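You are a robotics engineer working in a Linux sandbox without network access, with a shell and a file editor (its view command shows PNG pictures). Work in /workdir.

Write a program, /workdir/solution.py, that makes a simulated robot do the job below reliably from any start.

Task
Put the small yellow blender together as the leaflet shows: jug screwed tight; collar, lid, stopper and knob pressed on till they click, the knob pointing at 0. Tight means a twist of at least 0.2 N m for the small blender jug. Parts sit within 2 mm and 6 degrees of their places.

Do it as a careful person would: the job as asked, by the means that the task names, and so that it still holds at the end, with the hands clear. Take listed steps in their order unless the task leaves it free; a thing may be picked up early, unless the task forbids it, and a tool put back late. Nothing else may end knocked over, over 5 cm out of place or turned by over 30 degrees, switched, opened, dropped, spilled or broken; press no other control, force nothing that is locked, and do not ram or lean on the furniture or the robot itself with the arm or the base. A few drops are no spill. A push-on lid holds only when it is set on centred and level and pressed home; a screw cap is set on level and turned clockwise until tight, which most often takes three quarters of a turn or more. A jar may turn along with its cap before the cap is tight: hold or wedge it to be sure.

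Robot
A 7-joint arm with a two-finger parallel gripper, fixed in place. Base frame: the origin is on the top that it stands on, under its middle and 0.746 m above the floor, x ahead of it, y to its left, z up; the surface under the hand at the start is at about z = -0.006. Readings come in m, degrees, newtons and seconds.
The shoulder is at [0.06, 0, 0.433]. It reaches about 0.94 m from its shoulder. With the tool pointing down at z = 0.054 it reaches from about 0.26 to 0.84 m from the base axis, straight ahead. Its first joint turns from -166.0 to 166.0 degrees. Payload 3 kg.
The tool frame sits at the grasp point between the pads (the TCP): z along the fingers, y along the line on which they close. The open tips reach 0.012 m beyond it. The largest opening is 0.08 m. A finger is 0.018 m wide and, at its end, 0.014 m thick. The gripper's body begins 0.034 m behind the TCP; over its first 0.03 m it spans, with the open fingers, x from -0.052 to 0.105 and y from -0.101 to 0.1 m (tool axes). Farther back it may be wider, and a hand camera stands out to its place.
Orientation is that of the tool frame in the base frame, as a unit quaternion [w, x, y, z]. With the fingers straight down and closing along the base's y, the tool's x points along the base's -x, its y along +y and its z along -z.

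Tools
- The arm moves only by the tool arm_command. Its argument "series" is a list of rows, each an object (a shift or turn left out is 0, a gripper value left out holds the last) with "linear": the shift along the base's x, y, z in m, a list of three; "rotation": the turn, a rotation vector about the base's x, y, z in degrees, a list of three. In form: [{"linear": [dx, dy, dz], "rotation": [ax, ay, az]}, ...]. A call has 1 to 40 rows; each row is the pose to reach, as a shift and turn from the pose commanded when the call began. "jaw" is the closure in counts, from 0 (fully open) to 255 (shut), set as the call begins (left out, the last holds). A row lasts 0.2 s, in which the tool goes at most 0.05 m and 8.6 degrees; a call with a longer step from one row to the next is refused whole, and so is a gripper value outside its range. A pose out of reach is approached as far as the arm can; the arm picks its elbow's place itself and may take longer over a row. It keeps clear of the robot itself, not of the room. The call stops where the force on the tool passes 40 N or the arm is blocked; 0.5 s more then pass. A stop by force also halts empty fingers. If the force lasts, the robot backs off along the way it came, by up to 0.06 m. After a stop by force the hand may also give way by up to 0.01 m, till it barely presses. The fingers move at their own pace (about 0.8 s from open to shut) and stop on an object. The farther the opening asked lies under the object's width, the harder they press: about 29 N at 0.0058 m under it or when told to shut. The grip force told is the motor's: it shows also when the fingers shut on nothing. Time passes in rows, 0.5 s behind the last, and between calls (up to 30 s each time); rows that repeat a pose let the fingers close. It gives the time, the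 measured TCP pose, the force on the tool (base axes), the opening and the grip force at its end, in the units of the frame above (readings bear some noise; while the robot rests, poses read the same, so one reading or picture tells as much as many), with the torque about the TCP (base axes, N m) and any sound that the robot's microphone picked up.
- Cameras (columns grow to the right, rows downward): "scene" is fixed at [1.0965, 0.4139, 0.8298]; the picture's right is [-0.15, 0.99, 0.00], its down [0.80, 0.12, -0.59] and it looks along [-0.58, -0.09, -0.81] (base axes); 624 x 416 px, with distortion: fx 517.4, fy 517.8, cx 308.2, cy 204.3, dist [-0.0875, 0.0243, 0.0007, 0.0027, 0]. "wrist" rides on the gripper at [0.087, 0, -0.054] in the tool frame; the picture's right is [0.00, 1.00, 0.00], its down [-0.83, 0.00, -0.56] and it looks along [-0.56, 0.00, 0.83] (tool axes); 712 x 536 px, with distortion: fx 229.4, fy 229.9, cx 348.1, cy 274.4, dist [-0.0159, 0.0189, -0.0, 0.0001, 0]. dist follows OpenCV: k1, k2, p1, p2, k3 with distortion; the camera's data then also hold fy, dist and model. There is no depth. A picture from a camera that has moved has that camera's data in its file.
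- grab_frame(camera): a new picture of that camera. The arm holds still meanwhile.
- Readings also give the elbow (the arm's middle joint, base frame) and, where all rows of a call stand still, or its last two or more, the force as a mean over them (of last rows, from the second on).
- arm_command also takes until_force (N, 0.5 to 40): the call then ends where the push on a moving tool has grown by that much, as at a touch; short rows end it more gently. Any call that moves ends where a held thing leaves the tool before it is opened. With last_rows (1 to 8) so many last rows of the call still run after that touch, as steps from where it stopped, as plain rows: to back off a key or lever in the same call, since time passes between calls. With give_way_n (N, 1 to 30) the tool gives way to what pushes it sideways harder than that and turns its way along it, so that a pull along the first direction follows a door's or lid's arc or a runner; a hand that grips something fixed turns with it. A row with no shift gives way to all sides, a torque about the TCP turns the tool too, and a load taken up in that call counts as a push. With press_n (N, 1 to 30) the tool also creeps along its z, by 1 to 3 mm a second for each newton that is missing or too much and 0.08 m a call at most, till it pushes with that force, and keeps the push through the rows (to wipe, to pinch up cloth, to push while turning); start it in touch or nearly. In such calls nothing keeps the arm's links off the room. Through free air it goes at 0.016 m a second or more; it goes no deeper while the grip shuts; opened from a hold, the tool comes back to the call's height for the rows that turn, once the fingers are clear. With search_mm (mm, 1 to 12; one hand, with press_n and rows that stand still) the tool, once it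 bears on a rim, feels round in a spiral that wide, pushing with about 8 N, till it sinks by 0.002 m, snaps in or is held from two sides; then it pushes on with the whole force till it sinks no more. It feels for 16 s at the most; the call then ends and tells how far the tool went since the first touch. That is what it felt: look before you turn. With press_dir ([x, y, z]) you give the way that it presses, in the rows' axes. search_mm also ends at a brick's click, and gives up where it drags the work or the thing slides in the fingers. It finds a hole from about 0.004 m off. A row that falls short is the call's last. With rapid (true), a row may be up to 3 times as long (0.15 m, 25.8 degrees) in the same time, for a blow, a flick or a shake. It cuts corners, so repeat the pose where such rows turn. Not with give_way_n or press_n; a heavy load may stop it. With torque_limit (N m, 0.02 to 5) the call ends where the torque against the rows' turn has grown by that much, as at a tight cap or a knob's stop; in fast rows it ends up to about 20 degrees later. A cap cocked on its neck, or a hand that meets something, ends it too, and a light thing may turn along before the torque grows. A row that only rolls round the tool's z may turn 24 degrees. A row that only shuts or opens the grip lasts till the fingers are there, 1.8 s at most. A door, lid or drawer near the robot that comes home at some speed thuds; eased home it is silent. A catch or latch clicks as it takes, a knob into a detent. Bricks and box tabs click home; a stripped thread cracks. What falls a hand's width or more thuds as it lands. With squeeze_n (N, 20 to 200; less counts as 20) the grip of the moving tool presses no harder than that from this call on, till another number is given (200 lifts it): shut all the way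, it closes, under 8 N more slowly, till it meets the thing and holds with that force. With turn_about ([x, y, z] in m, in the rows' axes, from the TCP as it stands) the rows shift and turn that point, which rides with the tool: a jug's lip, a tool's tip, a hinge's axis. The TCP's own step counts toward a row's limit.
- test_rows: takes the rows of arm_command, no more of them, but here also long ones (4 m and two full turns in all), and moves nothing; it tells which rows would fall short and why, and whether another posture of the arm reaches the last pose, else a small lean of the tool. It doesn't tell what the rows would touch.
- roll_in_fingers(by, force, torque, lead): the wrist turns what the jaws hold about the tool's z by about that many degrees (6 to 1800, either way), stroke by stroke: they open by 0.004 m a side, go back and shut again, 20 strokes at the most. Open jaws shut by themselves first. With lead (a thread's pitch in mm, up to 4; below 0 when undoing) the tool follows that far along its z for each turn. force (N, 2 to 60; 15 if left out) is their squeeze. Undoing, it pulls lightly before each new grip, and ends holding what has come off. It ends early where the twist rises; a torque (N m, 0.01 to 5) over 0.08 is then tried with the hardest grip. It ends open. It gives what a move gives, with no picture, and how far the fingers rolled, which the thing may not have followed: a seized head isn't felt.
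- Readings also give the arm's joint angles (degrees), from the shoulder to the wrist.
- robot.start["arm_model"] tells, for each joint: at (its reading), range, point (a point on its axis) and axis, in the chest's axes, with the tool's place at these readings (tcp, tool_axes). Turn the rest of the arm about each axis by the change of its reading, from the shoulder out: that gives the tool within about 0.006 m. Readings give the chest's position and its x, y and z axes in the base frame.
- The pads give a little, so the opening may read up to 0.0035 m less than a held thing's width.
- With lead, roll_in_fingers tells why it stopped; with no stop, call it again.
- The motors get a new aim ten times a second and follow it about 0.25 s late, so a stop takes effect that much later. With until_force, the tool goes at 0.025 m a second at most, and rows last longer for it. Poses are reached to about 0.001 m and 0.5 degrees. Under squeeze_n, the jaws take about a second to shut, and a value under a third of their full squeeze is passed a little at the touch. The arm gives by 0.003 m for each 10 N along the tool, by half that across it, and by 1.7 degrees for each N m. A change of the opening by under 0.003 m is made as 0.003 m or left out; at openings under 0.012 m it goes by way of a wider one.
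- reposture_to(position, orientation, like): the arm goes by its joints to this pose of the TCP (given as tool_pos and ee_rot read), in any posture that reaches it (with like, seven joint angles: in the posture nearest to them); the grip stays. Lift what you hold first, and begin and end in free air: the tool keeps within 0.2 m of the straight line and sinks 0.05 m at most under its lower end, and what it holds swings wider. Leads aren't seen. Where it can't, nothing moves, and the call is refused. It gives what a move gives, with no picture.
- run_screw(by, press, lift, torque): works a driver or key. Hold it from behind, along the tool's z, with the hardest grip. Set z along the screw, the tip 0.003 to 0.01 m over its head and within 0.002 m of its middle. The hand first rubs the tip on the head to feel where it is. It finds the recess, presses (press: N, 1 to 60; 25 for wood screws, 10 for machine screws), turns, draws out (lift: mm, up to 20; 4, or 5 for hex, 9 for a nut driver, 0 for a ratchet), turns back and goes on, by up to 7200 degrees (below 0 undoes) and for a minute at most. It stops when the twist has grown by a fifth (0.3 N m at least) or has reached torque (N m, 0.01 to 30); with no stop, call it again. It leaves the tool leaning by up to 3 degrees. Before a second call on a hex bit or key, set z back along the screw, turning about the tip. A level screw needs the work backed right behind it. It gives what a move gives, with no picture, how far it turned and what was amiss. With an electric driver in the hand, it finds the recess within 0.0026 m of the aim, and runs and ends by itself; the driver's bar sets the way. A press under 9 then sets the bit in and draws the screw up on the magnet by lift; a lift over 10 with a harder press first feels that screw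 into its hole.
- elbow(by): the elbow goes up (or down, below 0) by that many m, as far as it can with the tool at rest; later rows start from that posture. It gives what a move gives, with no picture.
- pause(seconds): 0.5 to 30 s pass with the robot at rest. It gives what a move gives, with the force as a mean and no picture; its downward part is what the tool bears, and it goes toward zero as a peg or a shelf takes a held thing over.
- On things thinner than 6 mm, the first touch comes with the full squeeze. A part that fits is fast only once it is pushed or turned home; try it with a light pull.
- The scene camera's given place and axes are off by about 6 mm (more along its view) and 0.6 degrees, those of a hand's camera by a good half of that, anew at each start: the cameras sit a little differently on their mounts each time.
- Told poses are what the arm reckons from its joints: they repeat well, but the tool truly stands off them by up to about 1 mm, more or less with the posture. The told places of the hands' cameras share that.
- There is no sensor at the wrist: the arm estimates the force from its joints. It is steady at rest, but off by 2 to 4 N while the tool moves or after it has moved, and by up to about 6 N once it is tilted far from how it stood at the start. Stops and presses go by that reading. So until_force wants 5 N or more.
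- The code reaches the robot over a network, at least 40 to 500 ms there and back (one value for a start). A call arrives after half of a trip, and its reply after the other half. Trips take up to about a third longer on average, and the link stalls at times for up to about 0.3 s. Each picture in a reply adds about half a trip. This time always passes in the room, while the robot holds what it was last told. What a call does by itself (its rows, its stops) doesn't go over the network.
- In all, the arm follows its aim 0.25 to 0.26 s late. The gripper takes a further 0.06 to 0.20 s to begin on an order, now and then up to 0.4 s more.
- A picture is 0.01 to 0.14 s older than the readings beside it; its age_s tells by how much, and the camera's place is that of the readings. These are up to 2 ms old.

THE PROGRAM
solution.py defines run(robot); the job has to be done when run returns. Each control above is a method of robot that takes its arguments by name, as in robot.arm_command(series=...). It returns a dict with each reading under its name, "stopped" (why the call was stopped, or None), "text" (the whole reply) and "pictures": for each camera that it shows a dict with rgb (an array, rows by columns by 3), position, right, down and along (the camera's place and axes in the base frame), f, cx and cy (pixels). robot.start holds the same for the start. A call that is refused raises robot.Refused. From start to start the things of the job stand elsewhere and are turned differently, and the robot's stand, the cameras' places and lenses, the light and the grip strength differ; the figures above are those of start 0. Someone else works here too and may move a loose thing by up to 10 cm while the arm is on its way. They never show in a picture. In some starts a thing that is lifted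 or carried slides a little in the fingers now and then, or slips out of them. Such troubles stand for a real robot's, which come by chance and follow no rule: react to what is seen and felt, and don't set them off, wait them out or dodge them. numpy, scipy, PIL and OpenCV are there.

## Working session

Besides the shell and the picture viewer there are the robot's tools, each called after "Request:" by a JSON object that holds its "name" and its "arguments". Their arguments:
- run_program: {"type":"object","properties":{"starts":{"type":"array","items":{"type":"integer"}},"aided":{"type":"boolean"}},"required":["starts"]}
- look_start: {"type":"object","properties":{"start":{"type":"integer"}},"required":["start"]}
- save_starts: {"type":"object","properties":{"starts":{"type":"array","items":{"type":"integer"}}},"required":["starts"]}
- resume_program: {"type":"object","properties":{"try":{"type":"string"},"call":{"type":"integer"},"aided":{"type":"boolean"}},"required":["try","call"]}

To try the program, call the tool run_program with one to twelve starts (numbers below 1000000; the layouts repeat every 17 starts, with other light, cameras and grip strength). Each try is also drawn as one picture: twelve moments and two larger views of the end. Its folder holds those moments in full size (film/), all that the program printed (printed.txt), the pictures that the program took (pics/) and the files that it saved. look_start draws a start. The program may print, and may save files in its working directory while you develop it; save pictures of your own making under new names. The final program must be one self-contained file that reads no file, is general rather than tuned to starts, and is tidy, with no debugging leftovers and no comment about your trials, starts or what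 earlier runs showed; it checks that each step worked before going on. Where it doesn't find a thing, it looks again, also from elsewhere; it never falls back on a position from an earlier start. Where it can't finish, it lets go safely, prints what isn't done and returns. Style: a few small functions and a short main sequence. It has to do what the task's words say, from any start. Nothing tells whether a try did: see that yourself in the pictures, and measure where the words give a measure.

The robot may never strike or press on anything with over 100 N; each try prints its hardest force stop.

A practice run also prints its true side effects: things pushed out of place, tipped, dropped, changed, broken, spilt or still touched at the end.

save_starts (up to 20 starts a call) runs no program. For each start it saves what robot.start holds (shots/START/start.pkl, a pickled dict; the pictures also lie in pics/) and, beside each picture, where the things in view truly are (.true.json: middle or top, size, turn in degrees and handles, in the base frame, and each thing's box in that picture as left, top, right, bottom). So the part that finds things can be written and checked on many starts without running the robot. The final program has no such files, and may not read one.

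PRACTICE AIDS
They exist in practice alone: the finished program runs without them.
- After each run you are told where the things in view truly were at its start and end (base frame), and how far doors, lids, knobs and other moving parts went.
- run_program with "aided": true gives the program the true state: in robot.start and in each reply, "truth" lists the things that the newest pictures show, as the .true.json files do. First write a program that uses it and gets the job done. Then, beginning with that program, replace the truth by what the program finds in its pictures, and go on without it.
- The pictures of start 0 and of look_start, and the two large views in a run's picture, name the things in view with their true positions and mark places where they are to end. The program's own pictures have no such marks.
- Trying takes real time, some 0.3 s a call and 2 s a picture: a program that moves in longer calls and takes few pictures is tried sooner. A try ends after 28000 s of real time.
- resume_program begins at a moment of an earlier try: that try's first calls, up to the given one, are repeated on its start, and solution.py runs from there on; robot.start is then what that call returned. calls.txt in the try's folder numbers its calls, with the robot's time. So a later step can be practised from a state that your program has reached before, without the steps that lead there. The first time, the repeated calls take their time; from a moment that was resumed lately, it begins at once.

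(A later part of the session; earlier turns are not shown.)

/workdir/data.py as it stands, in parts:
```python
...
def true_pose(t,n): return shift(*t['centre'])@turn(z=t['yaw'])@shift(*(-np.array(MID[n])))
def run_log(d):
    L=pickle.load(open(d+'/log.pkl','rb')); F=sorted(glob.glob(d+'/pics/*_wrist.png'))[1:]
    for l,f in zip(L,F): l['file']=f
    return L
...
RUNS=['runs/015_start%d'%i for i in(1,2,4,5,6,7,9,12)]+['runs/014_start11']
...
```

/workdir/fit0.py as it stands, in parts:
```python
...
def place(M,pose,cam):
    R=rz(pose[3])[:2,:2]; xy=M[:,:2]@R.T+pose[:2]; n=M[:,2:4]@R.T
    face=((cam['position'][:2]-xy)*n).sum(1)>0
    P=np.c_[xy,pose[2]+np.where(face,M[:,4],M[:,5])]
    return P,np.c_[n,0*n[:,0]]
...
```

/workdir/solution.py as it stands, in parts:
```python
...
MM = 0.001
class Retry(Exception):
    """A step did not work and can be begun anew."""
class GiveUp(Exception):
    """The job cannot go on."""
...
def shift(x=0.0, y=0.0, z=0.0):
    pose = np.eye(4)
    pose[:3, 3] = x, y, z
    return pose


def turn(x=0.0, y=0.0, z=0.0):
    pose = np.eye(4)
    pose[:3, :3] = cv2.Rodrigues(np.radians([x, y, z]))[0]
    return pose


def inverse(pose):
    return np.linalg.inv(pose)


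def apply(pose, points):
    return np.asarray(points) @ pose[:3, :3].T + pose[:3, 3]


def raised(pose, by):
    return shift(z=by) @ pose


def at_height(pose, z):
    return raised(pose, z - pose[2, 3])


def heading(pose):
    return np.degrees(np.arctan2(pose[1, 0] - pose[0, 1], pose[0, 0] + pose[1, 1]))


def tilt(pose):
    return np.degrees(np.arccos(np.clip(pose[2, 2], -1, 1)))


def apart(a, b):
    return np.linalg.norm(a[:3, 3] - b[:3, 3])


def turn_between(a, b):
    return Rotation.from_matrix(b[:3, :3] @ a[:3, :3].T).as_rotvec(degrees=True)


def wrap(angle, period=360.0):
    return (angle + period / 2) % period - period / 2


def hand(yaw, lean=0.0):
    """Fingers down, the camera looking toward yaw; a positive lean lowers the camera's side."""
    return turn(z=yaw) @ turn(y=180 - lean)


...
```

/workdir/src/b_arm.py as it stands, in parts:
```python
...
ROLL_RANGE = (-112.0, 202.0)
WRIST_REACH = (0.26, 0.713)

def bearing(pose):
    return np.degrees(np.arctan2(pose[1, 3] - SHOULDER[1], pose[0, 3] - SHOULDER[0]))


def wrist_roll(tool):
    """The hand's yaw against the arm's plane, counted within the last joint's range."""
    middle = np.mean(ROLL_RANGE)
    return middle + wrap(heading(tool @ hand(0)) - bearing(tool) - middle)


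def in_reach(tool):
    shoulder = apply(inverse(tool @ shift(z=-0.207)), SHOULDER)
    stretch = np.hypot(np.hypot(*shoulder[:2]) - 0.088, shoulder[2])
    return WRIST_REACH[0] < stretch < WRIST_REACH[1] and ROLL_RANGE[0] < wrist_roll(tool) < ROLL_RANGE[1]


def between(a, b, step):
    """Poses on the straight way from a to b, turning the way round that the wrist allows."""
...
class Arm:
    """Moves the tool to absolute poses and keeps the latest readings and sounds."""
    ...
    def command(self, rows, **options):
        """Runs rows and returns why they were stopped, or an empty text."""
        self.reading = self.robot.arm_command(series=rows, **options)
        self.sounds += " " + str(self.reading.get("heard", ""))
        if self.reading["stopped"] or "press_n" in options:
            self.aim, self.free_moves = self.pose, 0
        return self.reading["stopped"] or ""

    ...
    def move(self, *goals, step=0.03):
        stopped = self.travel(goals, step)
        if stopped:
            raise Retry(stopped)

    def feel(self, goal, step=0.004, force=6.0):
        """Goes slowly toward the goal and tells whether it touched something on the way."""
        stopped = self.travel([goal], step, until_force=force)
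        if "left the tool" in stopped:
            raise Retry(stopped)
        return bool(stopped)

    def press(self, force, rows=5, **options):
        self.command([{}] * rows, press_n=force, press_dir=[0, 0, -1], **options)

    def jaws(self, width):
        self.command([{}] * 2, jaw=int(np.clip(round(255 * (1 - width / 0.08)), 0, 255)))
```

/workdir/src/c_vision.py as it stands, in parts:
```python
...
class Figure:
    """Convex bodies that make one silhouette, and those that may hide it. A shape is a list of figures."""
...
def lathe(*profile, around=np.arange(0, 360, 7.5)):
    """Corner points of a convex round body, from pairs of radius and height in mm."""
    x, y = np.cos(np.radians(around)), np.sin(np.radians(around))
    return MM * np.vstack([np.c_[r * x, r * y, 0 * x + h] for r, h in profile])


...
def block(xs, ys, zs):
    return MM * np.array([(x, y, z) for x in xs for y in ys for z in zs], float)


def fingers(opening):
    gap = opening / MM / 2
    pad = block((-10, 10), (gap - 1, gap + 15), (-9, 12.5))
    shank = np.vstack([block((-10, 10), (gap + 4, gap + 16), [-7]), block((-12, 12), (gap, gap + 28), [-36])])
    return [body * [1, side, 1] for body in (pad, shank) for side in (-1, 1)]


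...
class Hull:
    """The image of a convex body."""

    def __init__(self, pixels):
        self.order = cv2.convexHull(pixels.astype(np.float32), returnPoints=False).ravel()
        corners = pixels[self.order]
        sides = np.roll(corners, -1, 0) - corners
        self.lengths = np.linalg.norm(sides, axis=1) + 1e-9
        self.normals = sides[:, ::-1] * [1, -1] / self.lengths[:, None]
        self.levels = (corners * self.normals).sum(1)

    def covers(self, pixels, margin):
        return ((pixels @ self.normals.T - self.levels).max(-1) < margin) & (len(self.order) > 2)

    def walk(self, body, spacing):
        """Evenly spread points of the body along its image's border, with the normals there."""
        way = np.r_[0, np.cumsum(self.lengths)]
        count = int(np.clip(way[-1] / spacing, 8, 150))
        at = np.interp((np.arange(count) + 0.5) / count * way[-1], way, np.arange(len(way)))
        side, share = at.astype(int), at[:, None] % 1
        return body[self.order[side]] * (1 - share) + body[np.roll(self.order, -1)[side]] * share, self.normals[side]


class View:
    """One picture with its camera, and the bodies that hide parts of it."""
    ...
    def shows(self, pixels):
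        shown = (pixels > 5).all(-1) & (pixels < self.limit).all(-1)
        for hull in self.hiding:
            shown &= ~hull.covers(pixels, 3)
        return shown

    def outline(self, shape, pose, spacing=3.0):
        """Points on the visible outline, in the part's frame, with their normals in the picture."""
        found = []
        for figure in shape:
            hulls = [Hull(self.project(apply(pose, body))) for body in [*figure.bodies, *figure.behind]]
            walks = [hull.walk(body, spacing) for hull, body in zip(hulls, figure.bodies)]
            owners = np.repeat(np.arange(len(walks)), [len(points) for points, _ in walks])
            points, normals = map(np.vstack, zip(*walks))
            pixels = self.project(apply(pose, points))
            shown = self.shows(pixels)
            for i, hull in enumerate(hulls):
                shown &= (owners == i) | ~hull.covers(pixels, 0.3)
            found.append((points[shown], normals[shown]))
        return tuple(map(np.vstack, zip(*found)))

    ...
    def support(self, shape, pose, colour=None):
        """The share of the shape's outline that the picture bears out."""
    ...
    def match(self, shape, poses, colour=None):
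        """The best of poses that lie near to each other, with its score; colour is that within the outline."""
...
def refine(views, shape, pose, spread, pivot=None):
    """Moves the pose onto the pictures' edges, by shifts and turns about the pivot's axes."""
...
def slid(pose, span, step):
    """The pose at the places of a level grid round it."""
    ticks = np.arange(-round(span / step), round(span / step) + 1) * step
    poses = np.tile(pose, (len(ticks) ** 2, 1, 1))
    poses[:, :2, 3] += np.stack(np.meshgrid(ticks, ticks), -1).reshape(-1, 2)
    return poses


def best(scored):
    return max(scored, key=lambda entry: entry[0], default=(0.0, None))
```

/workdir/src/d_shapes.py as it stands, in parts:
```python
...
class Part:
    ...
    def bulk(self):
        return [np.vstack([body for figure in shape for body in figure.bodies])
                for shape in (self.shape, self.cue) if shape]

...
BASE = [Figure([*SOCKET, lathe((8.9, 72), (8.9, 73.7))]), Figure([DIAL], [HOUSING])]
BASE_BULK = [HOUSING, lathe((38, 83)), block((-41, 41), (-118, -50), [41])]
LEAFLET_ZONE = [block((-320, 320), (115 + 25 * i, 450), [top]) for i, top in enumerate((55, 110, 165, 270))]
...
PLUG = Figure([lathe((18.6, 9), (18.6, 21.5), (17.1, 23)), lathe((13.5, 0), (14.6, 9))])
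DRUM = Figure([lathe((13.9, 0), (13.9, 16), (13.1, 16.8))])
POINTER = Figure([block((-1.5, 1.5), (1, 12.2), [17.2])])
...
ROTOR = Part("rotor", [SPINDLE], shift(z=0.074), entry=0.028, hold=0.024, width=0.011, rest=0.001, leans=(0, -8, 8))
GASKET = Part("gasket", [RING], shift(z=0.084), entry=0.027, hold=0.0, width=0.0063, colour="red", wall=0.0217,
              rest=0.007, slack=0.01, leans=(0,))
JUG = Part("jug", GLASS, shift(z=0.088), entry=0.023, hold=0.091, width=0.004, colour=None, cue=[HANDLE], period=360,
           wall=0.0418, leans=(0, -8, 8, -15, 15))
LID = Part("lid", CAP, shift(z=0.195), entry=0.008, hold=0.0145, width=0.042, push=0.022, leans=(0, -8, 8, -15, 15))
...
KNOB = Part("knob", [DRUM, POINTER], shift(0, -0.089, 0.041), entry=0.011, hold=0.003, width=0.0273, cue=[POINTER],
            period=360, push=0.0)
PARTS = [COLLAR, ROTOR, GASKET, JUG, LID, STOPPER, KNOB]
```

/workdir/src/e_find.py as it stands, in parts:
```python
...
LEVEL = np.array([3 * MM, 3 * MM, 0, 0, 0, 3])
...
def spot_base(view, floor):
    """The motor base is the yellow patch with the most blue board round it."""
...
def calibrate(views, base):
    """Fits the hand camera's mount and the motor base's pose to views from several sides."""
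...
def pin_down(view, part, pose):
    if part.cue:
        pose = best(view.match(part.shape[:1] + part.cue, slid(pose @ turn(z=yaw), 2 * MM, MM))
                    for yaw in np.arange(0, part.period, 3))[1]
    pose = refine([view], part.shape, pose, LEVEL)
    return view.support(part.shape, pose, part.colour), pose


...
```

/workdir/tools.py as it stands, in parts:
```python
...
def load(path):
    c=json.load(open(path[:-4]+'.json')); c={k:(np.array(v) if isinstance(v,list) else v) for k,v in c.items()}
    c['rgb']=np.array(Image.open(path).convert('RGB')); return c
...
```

```bash
cd /workdir && python3 - <<'EOF'
def sub(f,a,b):
    s=open(f).read(); assert a in s,(f,a); open(f,'w').write(s.replace(a,b))
sub('src/d_shapes.py','lathe((13.9, 0), (13.9, 16), (13.1, 16.8))','lathe((13.8, 0), (13.9, 15.9), (13.1, 16.6))')
sub('src/d_shapes.py','[17.2]','[17.8]')
sub('src/b_arm.py','(0.26, 0.713)','(0.205, 0.713)')
sub('src/e_find.py','''        pose = best(view.match(part.shape[:1] + part.cue, slid(pose @ turn(z=yaw), 2 * MM, MM))
                    for yaw in np.arange(0, part.period, 3))[1]
''','''        pose = max((pose @ turn(z=yaw) for yaw in np.arange(0, part.period, 3)),
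                   key=lambda turned: view.match(part.cue, slid(turned, MM, MM / 2), "plain")[0])
''')
sub('src/c_vision.py','''    def covers(self, pixels, margin):
        return ((pixels @ self.normals.T - self.levels).max(-1) < margin) & (len(self.order) > 2)
''','''    def distance(self, points):
        """Roughly how far points lie outside; below 0 within."""
        return (points @ self.normals.T - self.levels).max(-1) + (0 if len(self.order) > 2 else np.inf)
''')
sub('src/c_vision.py','~hull.covers(pixels, 3)','hull.distance(pixels) > 3')
sub('src/c_vision.py','~hull.covers(pixels, 0.3)','(hull.distance(pixels) > 0.3)')
sub('src/c_vision.py','"""The image of a convex body."""','"""The convex hull of points in a plane, such as the image of a convex body."""')
EOF
cat > sub.py <<'EOF'
def sub(f,a,b):
    f='src/'+[x for x in sorted(__import__('os').listdir('src')) if x.startswith(f+'_')][0] if len(f)==1 else f
    s=open(f).read(); assert s.count(a)==1,(f,s.count(a),a); open(f,'w').write(s.replace(a,b))
EOF
cat > src/f_bench.py <<'EOF'
# ---------------------------------------------------------------- the workplace

CAMERA = shift(0.087, 0, -0.054)
PALM = np.vstack([block(np.linspace(-34, 34, 4), np.linspace(-103, 103, 15), (-34, -100)),
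                  block(np.linspace(-52, 108, 11), (-25, 0, 25), (-34, -100))])
SEEN = 0.55


def hand_points(opening):
    return np.vstack([PALM, *fingers(opening)])


class Obstacles:
    """Bodies as their plans with their top heights."""

    def __init__(self, bodies):
        self.plans = [(Hull(body[:, :2]), body[:, 2].max()) for body in bodies]

    def clearance(self, points):
        return min(np.maximum(plan.distance(points[:, :2]), points[:, 2] - top).min() for plan, top in self.plans)

    def lift_needed(self, points, margin):
        return max((top + margin - points[plan.distance(points[:, :2]) < margin, 2]).max(initial=0)
                   for plan, top in self.plans)


class Bench:
    """What is known of the blender and its parts, and how to look at them and get about among them."""

    def __init__(self, robot):
        self.robot = robot
        self.arm = Arm(robot)
        self.mount = np.eye(4)
        self.board = None
        self.base = None
        self.loose = {}
        self.fitted = {}

    def bulk_of_fitted(self):
        return [apply(self.base @ seat, body) for part, seat in self.fitted.items() for body in part.bulk]

    def obstacles(self, but=None):
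        things = [(self.board, LEAFLET_ZONE), (self.base, BASE_BULK)]
        things += [(pose, part.bulk) for part, pose in self.loose.items() if part is not but]
        return Obstacles([apply(pose, body) for pose, bulk in things for body in bulk] + self.bulk_of_fitted())

    def look(self):
        picture = self.robot.grab_frame(camera="wrist")["pictures"]["wrist"]
        return View(picture, self.mount, [apply(self.arm.pose, body) for body in fingers(self.arm.opening)], 0.72)

    def fly(self, goal, part=None, grip=None):
        """Takes the hand, with the part that it may hold, to the goal over whatever is in the way."""
        points = hand_points(self.arm.opening)
        if part:
            points = np.vstack([points, *[apply(inverse(grip), body) for body in part.bulk]])
        start, obstacles = self.arm.aim, self.obstacles(but=part)
        low = min(start[2, 3], goal[2, 3])
        way = [at_height(pose, low) for pose in [start, *between(start, goal, 0.02)]]
        lifts = np.array([obstacles.lift_needed(apply(pose, points), 0.018) for pose in way])
        lifts[[0, -1]] = np.maximum(lifts[[0, -1]], [start[2, 3] - low, goal[2, 3] - low])
        stations = np.arange(len(way))
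        ramps = lifts - 0.025 * np.maximum(abs(stations[:, None] - stations) - 1, 0)
        self.arm.move(*[raised(pose, lift) for pose, lift in zip(way, ramps.max(1))], goal, step=0.02 if part else 0.035)

    def look_down_on(self, pose, size, yaw, distance=0.15):
        """A picture from nearly above the place, with the hand's yaw as near to the given one as its reach allows."""
        obstacles, points = self.obstacles(), hand_points(0.08)
        options = [(off, lean) for off in range(-180, 180, 15) for lean in (0, -10, -20, 15)]
        for off, lean in sorted(options, key=lambda option: abs(option[0]) + 4 * abs(option[1])):
            eye = shift(*pose[:3, 3]) @ turn(z=yaw + off) @ shift(-0.7 * size - max(lean, 0) * distance / 50, 0, distance)
            tool = eye @ hand(0, lean) @ inverse(CAMERA)
            tool = raised(tool, obstacles.lift_needed(apply(tool, points), 0.02))
            if in_reach(tool):
                self.fly(tool)
                return self.look()
        raise Retry("no place to look from")

    def find_base(self):
        """Spots the motor base with the scene camera, or from high up if the arm hides it, then measures it."""
        arm = self.arm
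        arm.move(at_height(arm.aim, max(arm.aim[2, 3], 0.34)))
        lookouts = [turn(z=yaw) @ shift(0.5, 0, 0.38) @ hand(0) for yaw in (0, 45, -45)]
        for lookout in [None, *lookouts]:
            if lookout is not None:
                arm.move(lookout)
            scene = View(self.robot.grab_frame(camera="scene")["pictures"]["scene"])
            score, base = best(spot_base(view, 0.0) for view in ([scene] if lookout is None else [scene, self.look()]))
            if score > 0.4 and self.measure_base(base):
                return
        raise GiveUp("the motor base is not to be seen")

    def measure_base(self, rough):
        overview = rough @ shift(0.05, -0.05, 0.25) @ hand(0)
        self.arm.move(at_height(overview, self.arm.aim[2, 3]), overview)
        views = [self.look()]
        score, self.base = spot_base(views[0], 0.004)
        if score < 0.4:
            return False
        self.board = self.base
        for yaw, lean, height, ahead in ((180, 0, 0.19, 0.09), (180, -25, 0.15, 0), (90, 20, 0.15, 0.03),
                                         (-80, 0, 0.15, 0.03), (0, 0, 0.16, 0.07)):
            self.fly(self.base @ turn(z=yaw) @ shift(ahead, 0, height) @ hand(0, lean))
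            views.append(self.look())
        mount, base = calibrate(views, self.base)
        if np.median([view.support(BASE, base) for view in views]) < SEEN:
            return False
        self.mount, self.base, self.board = mount, base, base
        return True

    def spot(self, view, part, places):
        obstacles = self.obstacles(but=part)
        score, pose = spot(view, part, [raised(place, part.rest) for place in places
                                        if obstacles.clearance(place[None, :3, 3]) > -0.01])
        return score, pose

    def survey(self, parts):
        """Looks along the board, from new places until each of the parts has been seen."""
        places = [self.board @ shift(x, y) for x in np.arange(-0.42, 0.43, 0.04) for y in np.arange(-0.22, 0.11, 0.04)]
        scores = dict.fromkeys(parts, SEEN)
        for part in parts:
            self.loose.pop(part, None)
        for stations in ([(0.13, -0.05, 0), (-0.23, -0.05, 0)], [(-0.03, -0.05, 0), (0, -0.12, 90), (0, 0.06, -90)],
                         [(0.33, -0.05, 180), (0.1, -0.05, 180), (-0.15, -0.05, 180)]):
            for x, y, yaw in stations:
                view = self.look_down_on(self.board @ shift(x, y), 0, heading(self.board) + yaw, 0.28)
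                for part in parts:
                    score, pose = self.spot(view, part, places)
                    if score > scores[part]:
                        scores[part], self.loose[part] = score, pose
            if all(part in self.loose for part in parts):
                return

    def locate(self, part, yaw):
        """Looks down on the part, following it if it has been moved, and returns that view."""
        for _ in range(4):
            if part not in self.loose:
                self.survey([part])
            if part not in self.loose:
                break
            last = self.loose[part]
            view = self.look_down_on(raised(last, part.height), part.radius, yaw)
            score, pose = self.spot(view, part, slid(at_height(last, self.board[2, 3]), 0.12, 0.04))
            if score < SEEN:
                del self.loose[part]
                continue
            self.loose[part] = pose
            if apart(pose, last) < 0.012:
                return view
        raise GiveUp(f"the {part.name} is not to be seen")

    def track_base(self, view):
        """Follows the motor base, which may slide or turn a little as it is worked on."""
        screens = [apply(seat, body) for part, seat in self.fitted.items() for body in part.bulk]
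        shape = [Figure(figure.bodies, [*figure.behind, *screens]) for figure in BASE]
        _, base = best(view.match(shape, slid(self.base @ turn(z=yaw), 0.012, MM)) for yaw in range(-24, 25, 2))
        base = refine([view], shape, base, LEVEL)
        if view.support(shape, base) > 0.4:
            self.base = base


EOF
cat > src/g_steps.py <<'EOF'
# ---------------------------------------------------------------- grips

FINGERTIP = 0.0123
FINGER_SIDE = 0.009


def grip_on(part, yaw, lean, side):
    """The tool's pose in the part's frame, with the fingers' lowest corner at the part's holding height."""
    corner = 0.0043 * np.cos(np.radians(lean)) + FINGER_SIDE * abs(np.sin(np.radians(lean)))
    flare = turn(x=2.7 * side * (part is JUG))
    return turn(z=yaw) @ shift(0, side * part.wall, part.hold + corner) @ hand(0, lean) @ flare @ shift(z=-0.008)


def grips_on(part):
    grips = [grip_on(part, yaw, lean, side) for yaw in range(0, 360, 15) for lean in part.leans
             for side in ((1, -1) if part.wall else (0,))]
    return [grip for grip in grips if part is not JUG or grip[0, 3] > -0.025]


def strain(tool, points, obstacles, lift, liked_yaw):
    """How awkward it is to bring the hand down to this pose; infinite if it cannot be done."""
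    if not (in_reach(tool) and in_reach(raised(tool, lift))):
        return np.inf
    room = obstacles.clearance(apply(tool, points))
    if room < 0.002:
        return np.inf
    upright = tool @ hand(0)
    return max(0.012 - room, 0) / 0.002 + tilt(upright) / 8 + abs(wrap(heading(upright) - liked_yaw)) / 90


def plan(bench, part):
    """The grip, and the part's pose on the base, that suit both taking it and setting it on."""
    obstacles, points = bench.obstacles(but=part), hand_points(part.width + part.slack)
    seats = [part.seat @ turn(z=yaw + part.winding) for yaw in np.arange(0, 360, part.period)]
    yaw, options = heading(bench.board), []
    for grip in grips_on(part):
        taking = strain(bench.loose[part] @ grip, points, obstacles, part.approach, yaw)
        if taking < np.inf:
            options += [(-taking - strain(bench.base @ seat @ grip, PALM, obstacles, part.entry + 0.02,
                                          yaw + 170 * (part is JUG)), grip, seat) for seat in seats]
    ease, *choice = best(options)
    if not options or ease == -np.inf:
        return None
    return choice


# ---------------------------------------------------------------- steps

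def draw_lid_nearer(bench):
    """Hooks one finger into the lid's hole and slides it toward the robot."""
    arm, lid = bench.arm, bench.loose[LID]
    hooks = [shift(*lid[:3, 3]) @ turn(z=bearing(lid)) @ shift(-0.009, 0, 0.018) @ turn(y=-lean) @ hand(90)
             @ shift(0, 0.04, -FINGERTIP) for lean in range(11)]
    hook = next((hook for hook in hooks if in_reach(hook)), hooks[-1])
    pull = turn(z=bearing(lid)) @ shift(-0.08) @ turn(z=-bearing(lid))
    arm.jaws(0.08)
    bench.fly(raised(hook, 0.035))
    if bench.look().support(LID.shape[:1], lid) < 0.1:
        raise Retry("it has been moved")
    if arm.feel(hook, 0.002) or arm.feel(pull @ hook, force=12):
        raise Retry("the finger met something")
    arm.move(raised(inverse(pull) @ arm.aim, 0) * 0.05 + 0.95 * arm.aim, raised(arm.aim, 0.04), step=0.01)


def choose_grip(bench, part):
    yaw = heading(bench.board)
    choice = plan(bench, part) if part in bench.loose else None
    if choice:
        yaw = heading(bench.loose[part] @ choice[0] @ hand(0))
    for _ in range(3):
        view = bench.locate(part, yaw)
        choice = plan(bench, part)
        if choice:
            return view, *choice
        if part is not LID:
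            break
        draw_lid_nearer(bench)
    raise GiveUp(f"the {part.name} cannot be reached")


def pick_up(bench, part):
    arm = bench.arm
    from_above, grip, seat = choose_grip(bench, part)
    arm.jaws(part.width + part.slack)
    bench.fly(raised(bench.loose[part] @ grip, part.approach))
    close = bench.look()
    pose = refine([from_above, close], part.shape, bench.loose[part], STANDING)
    if close.support(part.shape[:1], pose, part.colour) < 0.25:
        raise Retry("it has been moved")
    bench.loose[part] = pose
    arm.move(raised(pose @ grip, part.approach - 0.01))
    if arm.feel(pose @ grip):
        if apart(arm.pose, pose @ grip) > 0.002:
            raise Retry("the fingers met something")
        arm.move(raised(arm.aim, 0.0005))
    arm.jaws(0.036 if part is LID else 0)
    grip = inverse(pose) @ arm.pose
    if not holds(arm, part):
        arm.jaws(part.width + part.slack)
        raise Retry("the fingers did not get it")
    arm.move(raised(arm.aim, 0.02), step=0.007)
    return grip, seat


def holds(arm, part):
    return max(part.width - 0.005, 0.002) < arm.opening < part.width + 0.004


def grip_as_seen(bench, part, grip):
    """The grip as the hand camera shows it, for a part may have slid or turned between the fingers."""
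    view, tool = bench.look(), bench.arm.pose
    if not holds(bench.arm, part):
        raise Retry("it slipped out of the fingers")
    expected = refine([view], part.shape, tool @ inverse(grip), HANGING if part is JUG else HELD, tool)
    ticks = np.arange(-0.012, 0.012, 0.0005)
    slides = np.array([shift(x, 0, z) for x in ticks for z in ticks])
    _, other = best(view.match(part.shape, tool @ slides @ turn(y=angle) @ inverse(grip)) for angle in range(-20, 21, 2))
    other = refine([view], part.shape, other, SLID, tool)
    slid_off = view.support(part.shape, other) > view.support(part.shape, expected) + 0.15
    return inverse(other if slid_off else expected) @ tool


def set_on(bench, part, grip, seat):
    """Carries the part over its seat and lowers it until it rests there."""
    arm, goal = bench.arm, bench.base @ seat
    bench.fly(raised(goal @ grip, part.entry + 0.025), part, grip)
    grip = grip_as_seen(bench, part, grip)
    tool = goal @ grip
    arm.move(raised(tool, part.entry + 0.005), step=0.01)
    touched = arm.feel(raised(tool, -0.004), 0.002)
    if (arm.pose - tool)[2, 3] > part.proud:
        arm.press(8, search_mm=3)
        touched = arm.feel(at_height(arm.aim, tool[2, 3] - 0.004), 0.002)
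    if not touched or (arm.pose - tool)[2, 3] > part.proud:
        raise Retry("it did not go into its seat")
    return grip


def let_go(arm, part):
    arm.jaws(arm.opening + (0.006 if part in (ROTOR, GASKET) else 0.016))
    arm.move(raised(arm.aim, part.approach), step=0.01)


def press_home(bench, part):
    """Presses on the part's top with the fingertips until it clicks."""
    arm = bench.arm
    tool = arm.aim.copy()
    tool[:3, 3] = apply(bench.base @ part.seat, [0, 0, part.height])
    tool = tool @ shift(np.clip(-0.1 * tool[2, 0], -FINGER_SIDE, FINGER_SIDE) * -1, 0, -FINGERTIP)
    arm.jaws(part.push)
    arm.move(raised(tool, 0.012), step=0.01)
    arm.feel(raised(tool, -0.004), 0.002)
    for force in (14, 22, 29, 35):
        arm.press(force)
        if "snap" in arm.sounds:
            break
    arm.move(raised(tool, 0.025), step=0.01)
    if "snap" not in arm.sounds:
        raise Retry("it did not click")


def inspect(bench, part, seat):
    """Looks at the blender and tells whether the part sits in its seat."""
    if part is KNOB:
        bench.fly(bench.base @ shift(0, -0.11, 0.12) @ hand(90, 15))
        view = bench.look()
    else:
        view = bench.look_down_on(raised(bench.base @ seat, part.height), max(part.radius, 0.03), heading(bench.board), 0.13)
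    bench.fitted[part] = seat
    bench.loose.pop(part, None)
    bench.track_base(view)
    score, pose = spot(view, part, [bench.base @ seat])
    if part in (JUG, LID):
        bench.base = shift(*(pose - bench.base)[:2, 3]) @ bench.base
    bench.fitted[part] = inverse(bench.base) @ pose
    return score, pose


def fit(bench, part):
    arm = bench.arm
    for _ in range(5):
        try:
            grip, seat = pick_up(bench, part)
            arm.sounds = ""
            set_on(bench, part, grip, seat)
            if part is JUG:
                screw(bench)
            let_go(arm, part)
            if part.push is not None:
                press_home(bench, part)
            inspect(bench, part, seat)
            return
        except Retry as trouble:
            print(f"The {part.name}: {trouble}")
            if holds(arm, part):
                raise GiveUp("still holding")
            arm.move(raised(arm.aim, 0.04))
    raise GiveUp(f"the {part.name} would not go on")


def run(robot):
    bench = Bench(robot)
    try:
        bench.find_base()
        bench.survey(PARTS)
        for part in PARTS:
            fit(bench, part)
    except (GiveUp, Retry) as trouble:
        print("Not done:", trouble)
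EOF
python3 - <<'EOF'
from sub import sub
sub('d','''    @property
    def height(self):
        return self.bulk[0][:, 2].max()
''','''    @property
    def height(self):
        return self.bulk[0][:, 2].max()

    @property
    def radius(self):
        return max(np.linalg.norm(body[:, :2], axis=1).max() for body in self.bulk)

    @property
    def approach(self):
        return self.height - self.hold + 0.03
''')
sub('d','''    push: float = None ''','''    proud: float = 0.003    # how far over its seat it may still be when the hand feels it land
    winding: float = 0.0    # by how much it is turned clockwise after that
    push: float = None ''')
sub('d','rest=0.007, slack=0.01,','rest=0.007, slack=0.01, proud=0.03,')
sub('d','wall=0.0418,','wall=0.0418, proud=0.008, winding=545,')
sub('e','''UPRIGHT = ''','''STANDING = np.array([3 * MM, 3 * MM, 0.1 * MM, 0, 0, 3])
HELD = np.array([0.03 * MM, 0.03 * MM, 0.03 * MM, 0, 0, 0])
HANGING = np.array([MM, MM, MM, 1, 1, 0])
SLID = np.array([3 * MM, 0.3 * MM, 3 * MM, 0, 3, 0])
UPRIGHT = ''')
EOF
cat > dbg.py <<'EOF'


# ======== debug
import pickle, time as _time
np.set_printoptions(precision=2,suppress=True,linewidth=200)
MID=dict(base=(0,-.029,.0415),collar=(0,0,.015),rotor=(0,0,.018),gasket=(0,0,.0018),jug=(-.0195,0,.0575),lid=(0,0,.013),stopper=(0,0,.0115),knob=(0,0,.0085))
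D=dict(T={},log=[],B=None)
def _six(d): return np.r_[d[:3,3]*1e3,turn_between(np.eye(4),d)]
def _true(n): t=D['T'][n]; return shift(*t['centre'])@turn(z=t['yaw'])@shift(*(-np.array(MID[n])))
def _wrap(owner,name,after):
    get=(lambda:getattr(owner,name)) if owner else (lambda:globals()[name]); f=get()
    def g(*a,**k):
        r=f(*a,**k); after(r,*a,**k); return r
    setattr(owner,name,g) if owner else globals().__setitem__(name,g)
def _init(r,b,robot):
    D['B']=b; grab=robot.grab_frame
    class R:
        def __getattr__(s,k): return getattr(robot,k)
        def grab_frame(s,camera):
            r=grab(camera=camera)
            for t in r.get('truth',[]): D['T'][t['name'].split()[-1]]=t
            if camera=='wrist':
                import sys; f=sys._getframe(); tags=[]; part=None
                while f: tags.append(f.f_code.co_name); part=part or f.f_locals.get('part'); f=f.f_back
                D['log'].append(dict(tag=[t for t in tags if t not in('g','grab_frame','look','look_down_on')][0],part=part and part.name,truth=dict(D['T']),tool=b.arm.pose,opening=b.arm.opening,mount=b.mount,base=b.base,board=b.board,loose={p.name:v for p,v in b.loose.items()},fitted={p.name:v for p,v in b.fitted.items()},grip=D.get('grip')))
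                pickle.dump(D['log'],open('log.pkl','wb'))
            return r
    b.robot=R()
_wrap(Bench,'__init__',_init)
def _h(): return 1e3*(D['B'].arm.pose[2,3]-D['B'].base[2,3])
def _t(): return '[%d #%d]'%(D['B'].arm.reading['time_s'],len(D['log'])-1)
def _picked(r,b,part):
    D['grip']=r[0]; u=b.arm.pose@hand(0); print(_t(),part.name.upper(),'yaw %d lean %d open %.4f'%(wrap(heading(u)-heading(b.board)),tilt(u),b.arm.opening),'dz %.1f'%(1e3*(b.loose[part][2,3]-b.board[2,3]-part.rest)))
_wrap(None,'pick_up',_picked)
_wrap(None,'grip_as_seen',lambda r,b,part,grip:print('  in hand',((inverse(r)-inverse(grip))[:3,3]*1e3),turn_between(inverse(grip),inverse(r)),b.arm.opening))
_wrap(Arm,'feel',lambda r,a,goal,*x,**k:r and print('  touch h %.1f short %.1f'%(_h(),1e3*(a.pose-goal)[2,3]),(a.pose-goal)[:2,3]*1e3,a.sounds.split()))
_wrap(Arm,'press',lambda r,a,f,*x,**k:print('  press',f,k or '','h %.1f'%_h(),a.reading['ft_force'],a.sounds.split(),a.reading['stopped'] or ''))
def _ins(r,b,part,seat):
    print('  inspect %.2f'%r[0],_six(inverse(b.base@part.seat)@r[1])[[0,1,5]],'base',_six(inverse(b.board)@b.base)[[0,1,5]],*(['TRUE',_six(inverse(_true('base')@part.seat)@_true(part.name))[[0,1,2,5]].round(1),D['T'][part.name]['tilt']] if part.name in D['T'] else []))
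_wrap(None,'inspect',_ins)
EOF
cat > src/g2_screw.py <<'EOF'
def screw(bench):
    arm = bench.arm
    axis = bench.base[:3, 3]
    done = 0
    def rot(a, per, **k):
        nonlocal done
        m = int(np.ceil(a / per)); h0 = wrist_roll(arm.pose) + bearing(arm.pose)
        s = arm.command([{'rotation': [0, 0, -a * i / m]} for i in range(1, m + 1)], turn_about=[*(axis - arm.pose[:3, 3])[:2], 0], press_dir=[0, 0, -1], **k)
        done += h0 - wrist_roll(arm.pose) - bearing(arm.pose)
        tw = np.cross(arm.pose[:3, 3] - axis, arm.reading['ft_force'])[2]
        print('   turned %.1f tz %.2f rxF %.2f' % (done, arm.reading['torque'][2], tw), arm.opening, 'h %.1f r %.1f' % (1e3 * (arm.pose[2, 3] - axis[2]), 1e3 * np.hypot(*(arm.pose[:3, 3] - axis)[:2])), s[:150], arm.sounds.split()); return s
    rot(130, 7.5, press_n=5, torque_limit=.3); rot(130, 7.5, press_n=5, torque_limit=.3)
    arm.jaws(.02); z = arm.pose[2, 3]; arm.move(raised(arm.aim, .04))
    jug = bench.base @ turn(z=JUG.winding - done)
    t = max((at_height(jug @ g, z) for g in grips_on(JUG) if tilt(g @ hand(0)) < 4), key=lambda t: wrist_roll(t) if in_reach(t) else -999)
    arm.move(raised(t, .04)); arm.feel(t); arm.jaws(0)
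    rot(120, 7.5, press_n=5, torque_limit=.3) or rot(80, 5, press_n=5, torque_limit=.3) or rot(100, 2.5, press_n=5, torque_limit=.3)


EOF
cat > build.sh <<'EOF'
cd /workdir; cat $(ls src/*.py | sort) > solution.py; [ "$1" = final ] || cat dbg.py >> solution.py; python3 -m py_compile solution.py
EOF
mv src/g2_screw.py src/f_screw.py; bash build.sh; cat > t9.py <<'EOF'
from data import *
CAL=pickle.load(open('cal.pkl','rb'))
for r in RUNS[3:6]:
    L=run_log(r); b=Bench.__new__(Bench); b.base=b.board=CAL[r][1]; b.fitted={}
    b.loose={p:true_pose(L[7]['truth'][p.name],p.name) for p in PARTS}
    for p in PARTS:
        t=time.time(); c=plan(b,p); f=lambda t:(round(wrap(heading(t@hand(0))-heading(b.base))),round(tilt(t@hand(0))),round(wrist_roll(t)))
        print(p.name,c and (f(b.loose[p]@c[0]),f(b.base@c[1]@c[0])),round(time.time()-t,1),end='; ')
        b.fitted[p]=p.seat; del b.loose[p]
    print()
EOF
python3 t9.py
```

```text
collar ((12, 0, 29), (0, 0, 0)) 0.3; rotor ((0, 0, 22), (0, 0, 0)) 0.5; gasket ((0, 0, 2), (0, 0, 2)) 0.2; jug ((5, 3, 8), (170, 3, 165)) 0.1; lid None 0.0; stopper ((0, 0, 9), (0, 0, 0)) 1.0; knob ((140, 22, 151), (90, 22, 100)) 0.2; 
collar ((12, 0, 36), (0, 0, 5)) 0.3; rotor ((0, 0, 31), (0, 0, 5)) 0.6; gasket ((0, 0, 10), (0, 0, 7)) 0.2; jug ((5, 3, 5), (170, 3, 180)) 0.1; lid None 0.0; stopper ((0, 0, 12), (0, 0, 5)) 1.0; knob ((140, 22, 155), (90, 22, 105)) 0.1; 
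collar ((11, 0, 39), (0, 0, 8)) 0.3; rotor ((-1, 0, 35), (0, 0, 8)) 0.6; gasket ((-1, 0, 15), (0, 0, 11)) 0.2; jug ((4, 3, 7), (170, 3, 183)) 0.1; lid None 0.0; stopper ((-1, 8, 14), (0, 8, 8)) 0.8; knob ((139, 22, 156), (90, 22, 108)) 0.1; 
```

```bash
cd /workdir && python3 - <<'EOF'
from sub import sub
sub('g','shift(-0.009, 0, 0.018)','shift(-0.008, 0, 0.019)')
sub('g','''    pull = turn(z=bearing(lid)) @ shift(-0.08) @ turn(z=-bearing(lid))
''','''    inward = -turn(z=bearing(lid))[:3, 0]
''')
sub('g','arm.feel(pull @ hook, force=12)','arm.feel(shift(*0.085 * inward) @ hook, force=12)')
sub('g','''    arm.move(raised(inverse(pull) @ arm.aim, 0) * 0.05 + 0.95 * arm.aim, raised(arm.aim, 0.04), step=0.01)
''','''    eased = shift(*0.08 * inward)
    arm.move(eased @ hook, raised(eased @ hook, 0.035), step=0.01)
    bench.loose[LID] = eased @ lid
''')
sub('g','np.clip(-0.1 * tool[2, 0], -FINGER_SIDE, FINGER_SIDE) * -1','np.clip(0.1 * tool[2, 0], -FINGER_SIDE, FINGER_SIDE)')
EOF
bash build.sh
```

```text
(no output)
```

Request:
{"name": "run_program", "arguments": {"starts": [1,4,11,12], "aided": true}}

```text
start 1: the program ran to its end; ended at 271 s after 125 calls; force stops 0; side effects: none; picture: runs/016_start1/film.png
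truly, at the start (base frame, m): yellow motor base middle [0.457, 0.33, 0.049], turned 46.0 degrees; steel rotor middle [0.34, 0.095, 0.026], turned 46.0 degrees; rubber gasket middle [0.289, 0.215, 0.016], turned 46.0 degrees; screw collar middle [0.41, 0.167, 0.022], turned 58.0 degrees; small blender jug middle [0.557, 0.471, 0.065], turned 66.0 degrees; small jug lid middle [0.674, 0.566, 0.02], turned 46.0 degrees; white stopper middle [0.7, 0.442, 0.019], turned 46.0 degrees; speed knob middle [0.63, 0.371, 0.016], turned 96.0 degrees; small blender leaflet middle [0.227, 0.507, 0.13], turned 47.0 degrees; blue drying board middle [0.472, 0.316, 0.007], turned 46.0 degrees
truly, at the end (base frame, m): yellow motor base middle [0.457, 0.33, 0.049], turned 46.0 degrees; steel rotor middle [0.436, 0.351, 0.099], turned 50.0 degrees; rubber gasket middle [0.437, 0.351, 0.093], turned 46.0 degrees; screw collar middle [0.436, 0.351, 0.094], turned 45.0 degrees; small blender jug middle [0.424, 0.334, 0.152], turned 52.0 degrees; small jug lid middle [0.674, 0.566, 0.02], turned 46.0 degrees; white stopper middle [0.7, 0.442, 0.019], turned 46.0 degrees; speed knob middle [0.63, 0.371, 0.016], turned 96.0 degrees; blue drying board middle [0.472, 0.316, 0.007], turned 46.0 degrees; small blender leaflet middle [0.227, 0.507, 0.13], turned 47.0 degrees
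[60 #9] COLLAR yaw 11 lean 0 open 0.0584 dz 0.9
  in hand [-0.01 -0.18 -0.03] [-0.  0.  0.] 0.0584
  touch h 99.2 short 6.3 [-0.36 -0.27] []
  touch h 115.4 short 5.1 [-0.12 -0.35] []
  press 14  h 115.1 [-1.4, -2.5, 14.2] [] 
  press 22  h 114.0 [-4.5, -5.2, 23.2] ['snap'] 
  inspect 0.43 [-0.3  -0.03  0.77] base [-0.17 -0.05  0.02] TRUE [ 0.5  0.7 -0.5  0. ] 0
[98 #13] ROTOR yaw 0 lean 0 open 0.0109 dz 0.5
  in hand [ 0.04 -0.06  0.03] [ 0. -0.  0.] 0.0109
  touch h 111.0 short 4.8 [0.13 0.32] []
  inspect 0.80 [ 0.77 -0.24  0.13] base [-0.15 -0.02  0.01] TRUE [ 1.2 -0.  -0.5  4. ] 0
[128 #17] GASKET yaw 0 lean 0 open 0.0063 dz 0.3
  in hand [ 0.58 -0.9  -0.04] [ 0.   -0.61 -0.  ] 0.0063
  touch h 122.5 short 30.5 [ 0.4  -0.43] []
  inspect 0.81 [ 1.13  0.15 -0.2 ] base [-0.04 -0.05  0.08] TRUE [ 1.2 -0.  -0.3  1. ] 0
[155 #21] JUG yaw 5 lean 2 open 0.0038 dz 0.3
  in hand [ 0.19 -1.32 -0.29] [-0.23 -0.04 -0.  ] 0.0038
  touch h 198.0 short 10.5 [-0.19  0.17] []
   turned 129.9 tz 0.08 rxF -0.04 0.0038 h 196.2 r 40.8  ['pop']
   turned 259.9 tz 0.21 rxF -0.00 0.0038 h 194.9 r 41.3  ['pop']
   turned 379.9 tz 0.11 rxF 0.18 0.0053 h 193.2 r 40.7  ['pop', 'snap', 'pop']
   turned 460.0 tz 0.12 rxF 0.01 0.0053 h 192.5 r 40.9  ['pop', 'snap', 'pop']
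   turned 538.4 tz 0.12 rxF -0.03 0.0053 h 191.9 r 40.8 stopped in row 34: the torque grew by the amount asked; the commanded pose is now the measured one ['pop', 'snap', 'pop']
  inspect 0.88 [0.  0.  4.4] base [ 0.03 -0.18  0.44] TRUE [-0.7 -0.4 -1.   6. ] 0
Not done: the lid is not to be seen

start 4: the program ran to its end; ended at 325 s after 129 calls; force stops 0; side effects: none; picture: runs/016_start4/film.png
truly, at the start (base frame, m): yellow motor base middle [0.46, 0.324, 0.045], turned 42.0 degrees; steel rotor middle [0.33, 0.095, 0.023], turned 42.0 degrees; rubber gasket middle [0.286, 0.218, 0.013], turned 42.0 degrees; screw collar middle [0.404, 0.163, 0.019], turned 54.0 degrees; small blender jug middle [0.567, 0.459, 0.061], turned 62.0 degrees; small jug lid middle [0.69, 0.547, 0.017], turned 42.0 degrees; white stopper middle [0.709, 0.422, 0.015], turned 42.0 degrees; speed knob middle [0.635, 0.354, 0.012], turned 92.0 degrees; small blender leaflet middle [0.178, 0.491, 0.126], turned 25.0 degrees
truly, at the end (base frame, m): yellow motor base middle [0.46, 0.324, 0.045], turned 42.0 degrees; steel rotor middle [0.44, 0.346, 0.097], turned 47.0 degrees; rubber gasket middle [0.44, 0.346, 0.091], turned 40.0 degrees; screw collar middle [0.44, 0.345, 0.092], turned 41.0 degrees; small blender jug middle [0.425, 0.331, 0.15], turned 44.0 degrees; small jug lid middle [0.69, 0.547, 0.017], turned 42.0 degrees; white stopper middle [0.709, 0.422, 0.015], turned 42.0 degrees; speed knob middle [0.635, 0.354, 0.012], turned 92.0 degrees; blue drying board middle [0.474, 0.308, 0.003], turned 42.0 degrees
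[70 #9] COLLAR yaw 12 lean 0 open 0.0583 dz 0.7
  in hand [ 0.12 -0.01  0.2 ] [-0. -0.  0.] 0.0583
  touch h 99.4 short 6.0 [ 0.05 -0.35] []
  touch h 116.5 short 6.2 [0.6  0.46] []
  press 14  h 115.2 [-4.7, -2.3, 15.9] ['snap'] 
  inspect 0.52 [-0.66 -0.85  0.65] base [-0.01  0.1   0.  ] TRUE [-0.8 -0.   0.5  1. ] 0
[114 #13] ROTOR yaw 0 lean 0 open 0.0109 dz 0.3
  in hand [-1.46  0.71 -2.14] [ 0.   -8.19  0.  ] 0.0109
  touch h 113.6 short 9.6 [-0.61  0.36] []
  press 8 {'search_mm': 3} h 110.8 [0.1, 1.4, 0.6] [] stopped in row 5: it sank and bears again, or is held from two sides; the commanded pose is now the measured one
  touch h 110.5 short 6.5 [-0.1  0.1] []
  inspect 0.85 [ 0.47 -1.17  0.03] base [ 0.25 -0.05 -0.08] TRUE [-0.1 -0.7  0.5  6. ] 0
  touch h 20.2 short 1.0 [0.13 0.18] []
[159 #17] GASKET yaw -1 lean 0 open 0.0061 dz -0.1
  in hand [-0.29 -1.46 -0.77] [-0.   -1.28 -0.  ] 0.0061
  touch h 123.5 short 29.8 [-0.06 -0.4 ] []
  inspect 0.68 [ 0.02  0.49 -1.08] base [ 0.02 -0.1  -0.03] TRUE [-0.1  0.7  0.7 -0. ] 0
[192 #21] JUG yaw 5 lean 2 open 0.0036 dz 0.3
  in hand [-2.21 -0.87  1.05] [ 0.   -0.25  0.  ] 0.0036
  touch h 204.3 short 15.5 [-0.02  0.  ] []
  press 8 {'search_mm': 3} h 197.7 [0.1, -1.4, 0.0] ['pop'] stopped in row 5: it sank and bears again, or is held from two sides; the commanded pose is now the measured one
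  touch h 197.7 short 8.9 [0.  0.2] ['pop']
   turned 129.7 tz -0.18 rxF 0.04 0.0036 h 196.9 r 41.6  ['pop']
   turned 260.0 tz -0.15 rxF -0.01 0.0036 h 195.4 r 42.4  ['pop']
   turned 380.2 tz -0.06 rxF 0.04 0.0041 h 193.8 r 41.0  ['pop']
   turned 460.2 tz -0.08 rxF 0.02 0.0041 h 192.6 r 41.4  ['pop']
   turned 544.6 tz 0.06 rxF 0.04 0.0041 h 192.3 r 41.5 stopped in row 36: the torque grew by the amount asked; the commanded pose is now the measured one ['pop']
  inspect 0.77 [0.   0.   1.93] base [-0.13  0.28 -0.45] TRUE [-1.8  0.3  1.   2. ] 0
Not done: the lid is not to be seen

start 11: the program ran to its end; ended at 312 s after 162 calls; force stops 0; side effects: none; picture: runs/016_start11/film.png
truly, at the start (base frame, m): yellow motor base middle [0.532, 0.242, 0.043], turned 29.0 degrees; steel rotor middle [0.354, 0.048, 0.021], turned 29.0 degrees; rubber gasket middle [0.339, 0.177, 0.01], turned 29.0 degrees; screw collar middle [0.441, 0.097, 0.017], turned 41.0 degrees; small blender jug middle [0.668, 0.349, 0.059], turned 49.0 degrees; small jug lid middle [0.807, 0.406, 0.015], turned 29.0 degrees; white stopper middle [0.797, 0.281, 0.013], turned 29.0 degrees; speed knob middle [0.71, 0.232, 0.01], turned 79.0 degrees; blue drying board middle [0.543, 0.223, 0.001], turned 29.0 degrees
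truly, at the end (base frame, m): yellow motor base middle [0.532, 0.242, 0.043], turned 29.0 degrees; steel rotor middle [0.517, 0.268, 0.094], turned 27.0 degrees; screw collar middle [0.518, 0.267, 0.089], turned 27.0 degrees; small blender jug middle [0.503, 0.252, 0.147], turned 45.0 degrees; small jug lid middle [0.735, 0.368, 0.015], turned 22.0 degrees; white stopper middle [0.797, 0.281, 0.013], turned 29.0 degrees; speed knob middle [0.71, 0.232, 0.01], turned 79.0 degrees; blue drying board middle [0.543, 0.223, 0.001], turned 29.0 degrees; small blender leaflet middle [0.382, 0.466, 0.124], turned 32.0 degrees
[61 #9] COLLAR yaw 12 lean 0 open 0.0583 dz 1.0
  in hand [0.09 0.04 0.18] [ 0. -0.  0.] 0.0583
  touch h 99.8 short 6.4 [-0.14 -0.4 ] []
  touch h 115.4 short 5.1 [0.45 0.1 ] []
  press 14  h 114.1 [-4.4, -3.0, 14.1] ['snap'] 
  inspect 0.46 [-0.24 -0.1   1.02] base [ 0.17 -0.09 -0.01] TRUE [-0.1 -0.3  0.5  1. ] 0
[98 #13] ROTOR yaw -1 lean 0 open 0.0110 dz 0.5
  in hand [ 0.07 -0.03  0.05] [-0. -0. -0.] 0.011
  touch h 110.9 short 4.7 [0.56 0.37] []
  inspect 0.87 [ 1.02  0.08 -0.21] base [-0.11 -0.13  0.01] TRUE [ 0.8 -0.8  0.5  1. ] 0
[129 #17] GASKET yaw 0 lean 0 open 0.0062 dz 0.2
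  in hand [ 0.79 -1.28 -0.45] [-0.   -0.71 -0.  ] 0.0062
  touch h 122.2 short 30.5 [-0.09  0.03] []
  inspect 0.70 [-0.53 -0.87  1.24] base [-0.2  -0.28  0.  ] TRUE [-0.6 -1.2  0.7  4. ] 0
[156 #21] JUG yaw 5 lean 2 open 0.0035 dz 0.3
  in hand [-0.25 -2.02 -0.12] [0.11 0.07 0.  ] 0.0035
  touch h 198.1 short 10.1 [-0.38  0.45] []
   turned 130.1 tz -0.04 rxF -0.11 0.0035 h 196.9 r 41.3  ['pop']
   turned 260.3 tz 0.08 rxF 0.01 0.0035 h 195.3 r 41.7  ['pop']
   turned 380.1 tz 0.07 rxF 0.10 0.0039 h 194.0 r 40.9  ['pop', 'snap', 'pop']
   turned 460.2 tz 0.01 rxF -0.05 0.0037 h 193.2 r 40.3  ['pop', 'snap', 'pop']
   turned 529.4 tz 0.06 rxF -0.06 0.0037 h 192.4 r 40.9 stopped in row 29: the torque grew by the amount asked; the commanded pose is now the measured one ['pop', 'snap', 'pop']
  inspect 0.85 [ 0.    0.   13.92] base [0.12 0.07 0.36] TRUE [-1.2 -0.3  0.  15. ] 0
The lid: the fingers did not get it
The lid: the fingers did not get it
The lid: the fingers did not get it
The lid: the fingers did not get it
The lid: the fingers did not get it
Not done: the lid would not go on

start 12: the program ran to its end; ended at 298 s after 132 calls; force stops 0; side effects: none; picture: runs/016_start12/film.png
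truly, at the start (base frame, m): yellow motor base middle [0.42, 0.381, 0.044], turned 50.0 degrees; steel rotor middle [0.321, 0.137, 0.021], turned 50.0 degrees; rubber gasket middle [0.261, 0.253, 0.011], turned 50.0 degrees; screw collar middle [0.385, 0.214, 0.017], turned 62.0 degrees; small blender jug middle [0.509, 0.529, 0.06], turned 70.0 degrees; small jug lid middle [0.619, 0.631, 0.015], turned 50.0 degrees; white stopper middle [0.654, 0.51, 0.014], turned 50.0 degrees; speed knob middle [0.59, 0.434, 0.011], turned 100.0 degrees; blue drying board middle [0.436, 0.367, 0.002], turned 50.0 degrees
truly, at the end (base frame, m): yellow motor base middle [0.42, 0.381, 0.044], turned 50.0 degrees; steel rotor middle [0.398, 0.399, 0.094], turned 49.0 degrees; rubber gasket middle [0.398, 0.399, 0.088], turned 53.0 degrees; screw collar middle [0.398, 0.399, 0.089], turned 48.0 degrees; small blender jug middle [0.388, 0.381, 0.147], turned 61.0 degrees; small jug lid middle [0.619, 0.631, 0.015], turned 50.0 degrees; white stopper middle [0.654, 0.51, 0.014], turned 50.0 degrees; speed knob middle [0.59, 0.434, 0.011], turned 100.0 degrees; blue drying board middle [0.436, 0.367, 0.002], turned 50.0 degrees; small blender leaflet middle [0.214, 0.594, 0.125], turned 54.0 degrees
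[63 #9] COLLAR yaw 11 lean 0 open 0.0584 dz 0.5
  in hand [-0.06  0.09 -0.11] [0. 0. 0.] 0.0584
  touch h 99.0 short 5.8 [ 0.03 -0.25] []
  touch h 114.5 short 4.2 [0.21 0.45] []
  press 14  h 114.1 [0.0, -4.0, 13.5] [] 
  press 22  h 113.1 [-5.2, -8.1, 23.0] ['snap'] 
  inspect 0.52 [-0.39  0.49  0.53] base [-0.12 -0.1  -0.06] TRUE [ 0.4  0.1 -0.5 -0. ] 0
[102 #13] ROTOR yaw 0 lean 0 open 0.0109 dz 0.4
  in hand [ 0.05 -0.01  0.03] [0. 0. 0.] 0.0109
  touch h 110.3 short 4.1 [-0.14  0.08] []
  inspect 0.60 [0.26 0.05 0.1 ] base [-0.05 -0.11 -0.03] TRUE [-1.   0.2 -0.5  1. ] 0
[133 #17] GASKET yaw 0 lean 0 open 0.0063 dz 0.5
  in hand [-0.01 -0.06  0.01] [ 0. -0.  0.] 0.0063
  touch h 121.0 short 29.0 [0.58 0.06] []
  inspect 0.62 [ 0.53 -0.41 -0.7 ] base [ 0.03 -0.13 -0.06] TRUE [-0.4 -0.6 -0.3  4. ] 0
[162 #21] JUG yaw 5 lean 2 open 0.0036 dz 0.5
  in hand [-0.29 -1.77  0.37] [ 0.07  0.13 -0.  ] 0.0036
  touch h 197.8 short 10.2 [0.5  0.67] ['pop']
   turned 129.9 tz -0.04 rxF 0.07 0.0036 h 196.2 r 40.4  ['pop']
   turned 259.9 tz -0.01 rxF 0.03 0.0036 h 194.7 r 40.8  ['pop']
   turned 380.0 tz -0.04 rxF 0.14 0.004 h 193.4 r 40.6  ['pop', 'snap']
   turned 459.9 tz -0.06 rxF -0.07 0.004 h 192.6 r 40.5  ['pop', 'snap']
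   turned 533.5 tz 0.06 rxF -0.04 0.004 h 191.9 r 40.4 stopped in row 31: the torque grew by the amount asked; the commanded pose is now the measured one ['pop', 'snap']
  inspect 0.80 [ 0.    0.   11.11] base [ 0.03 -0.19  0.39] TRUE [-1.4 -0.8 -1.  11. ] 0
Not done: the lid is not to be seen
```

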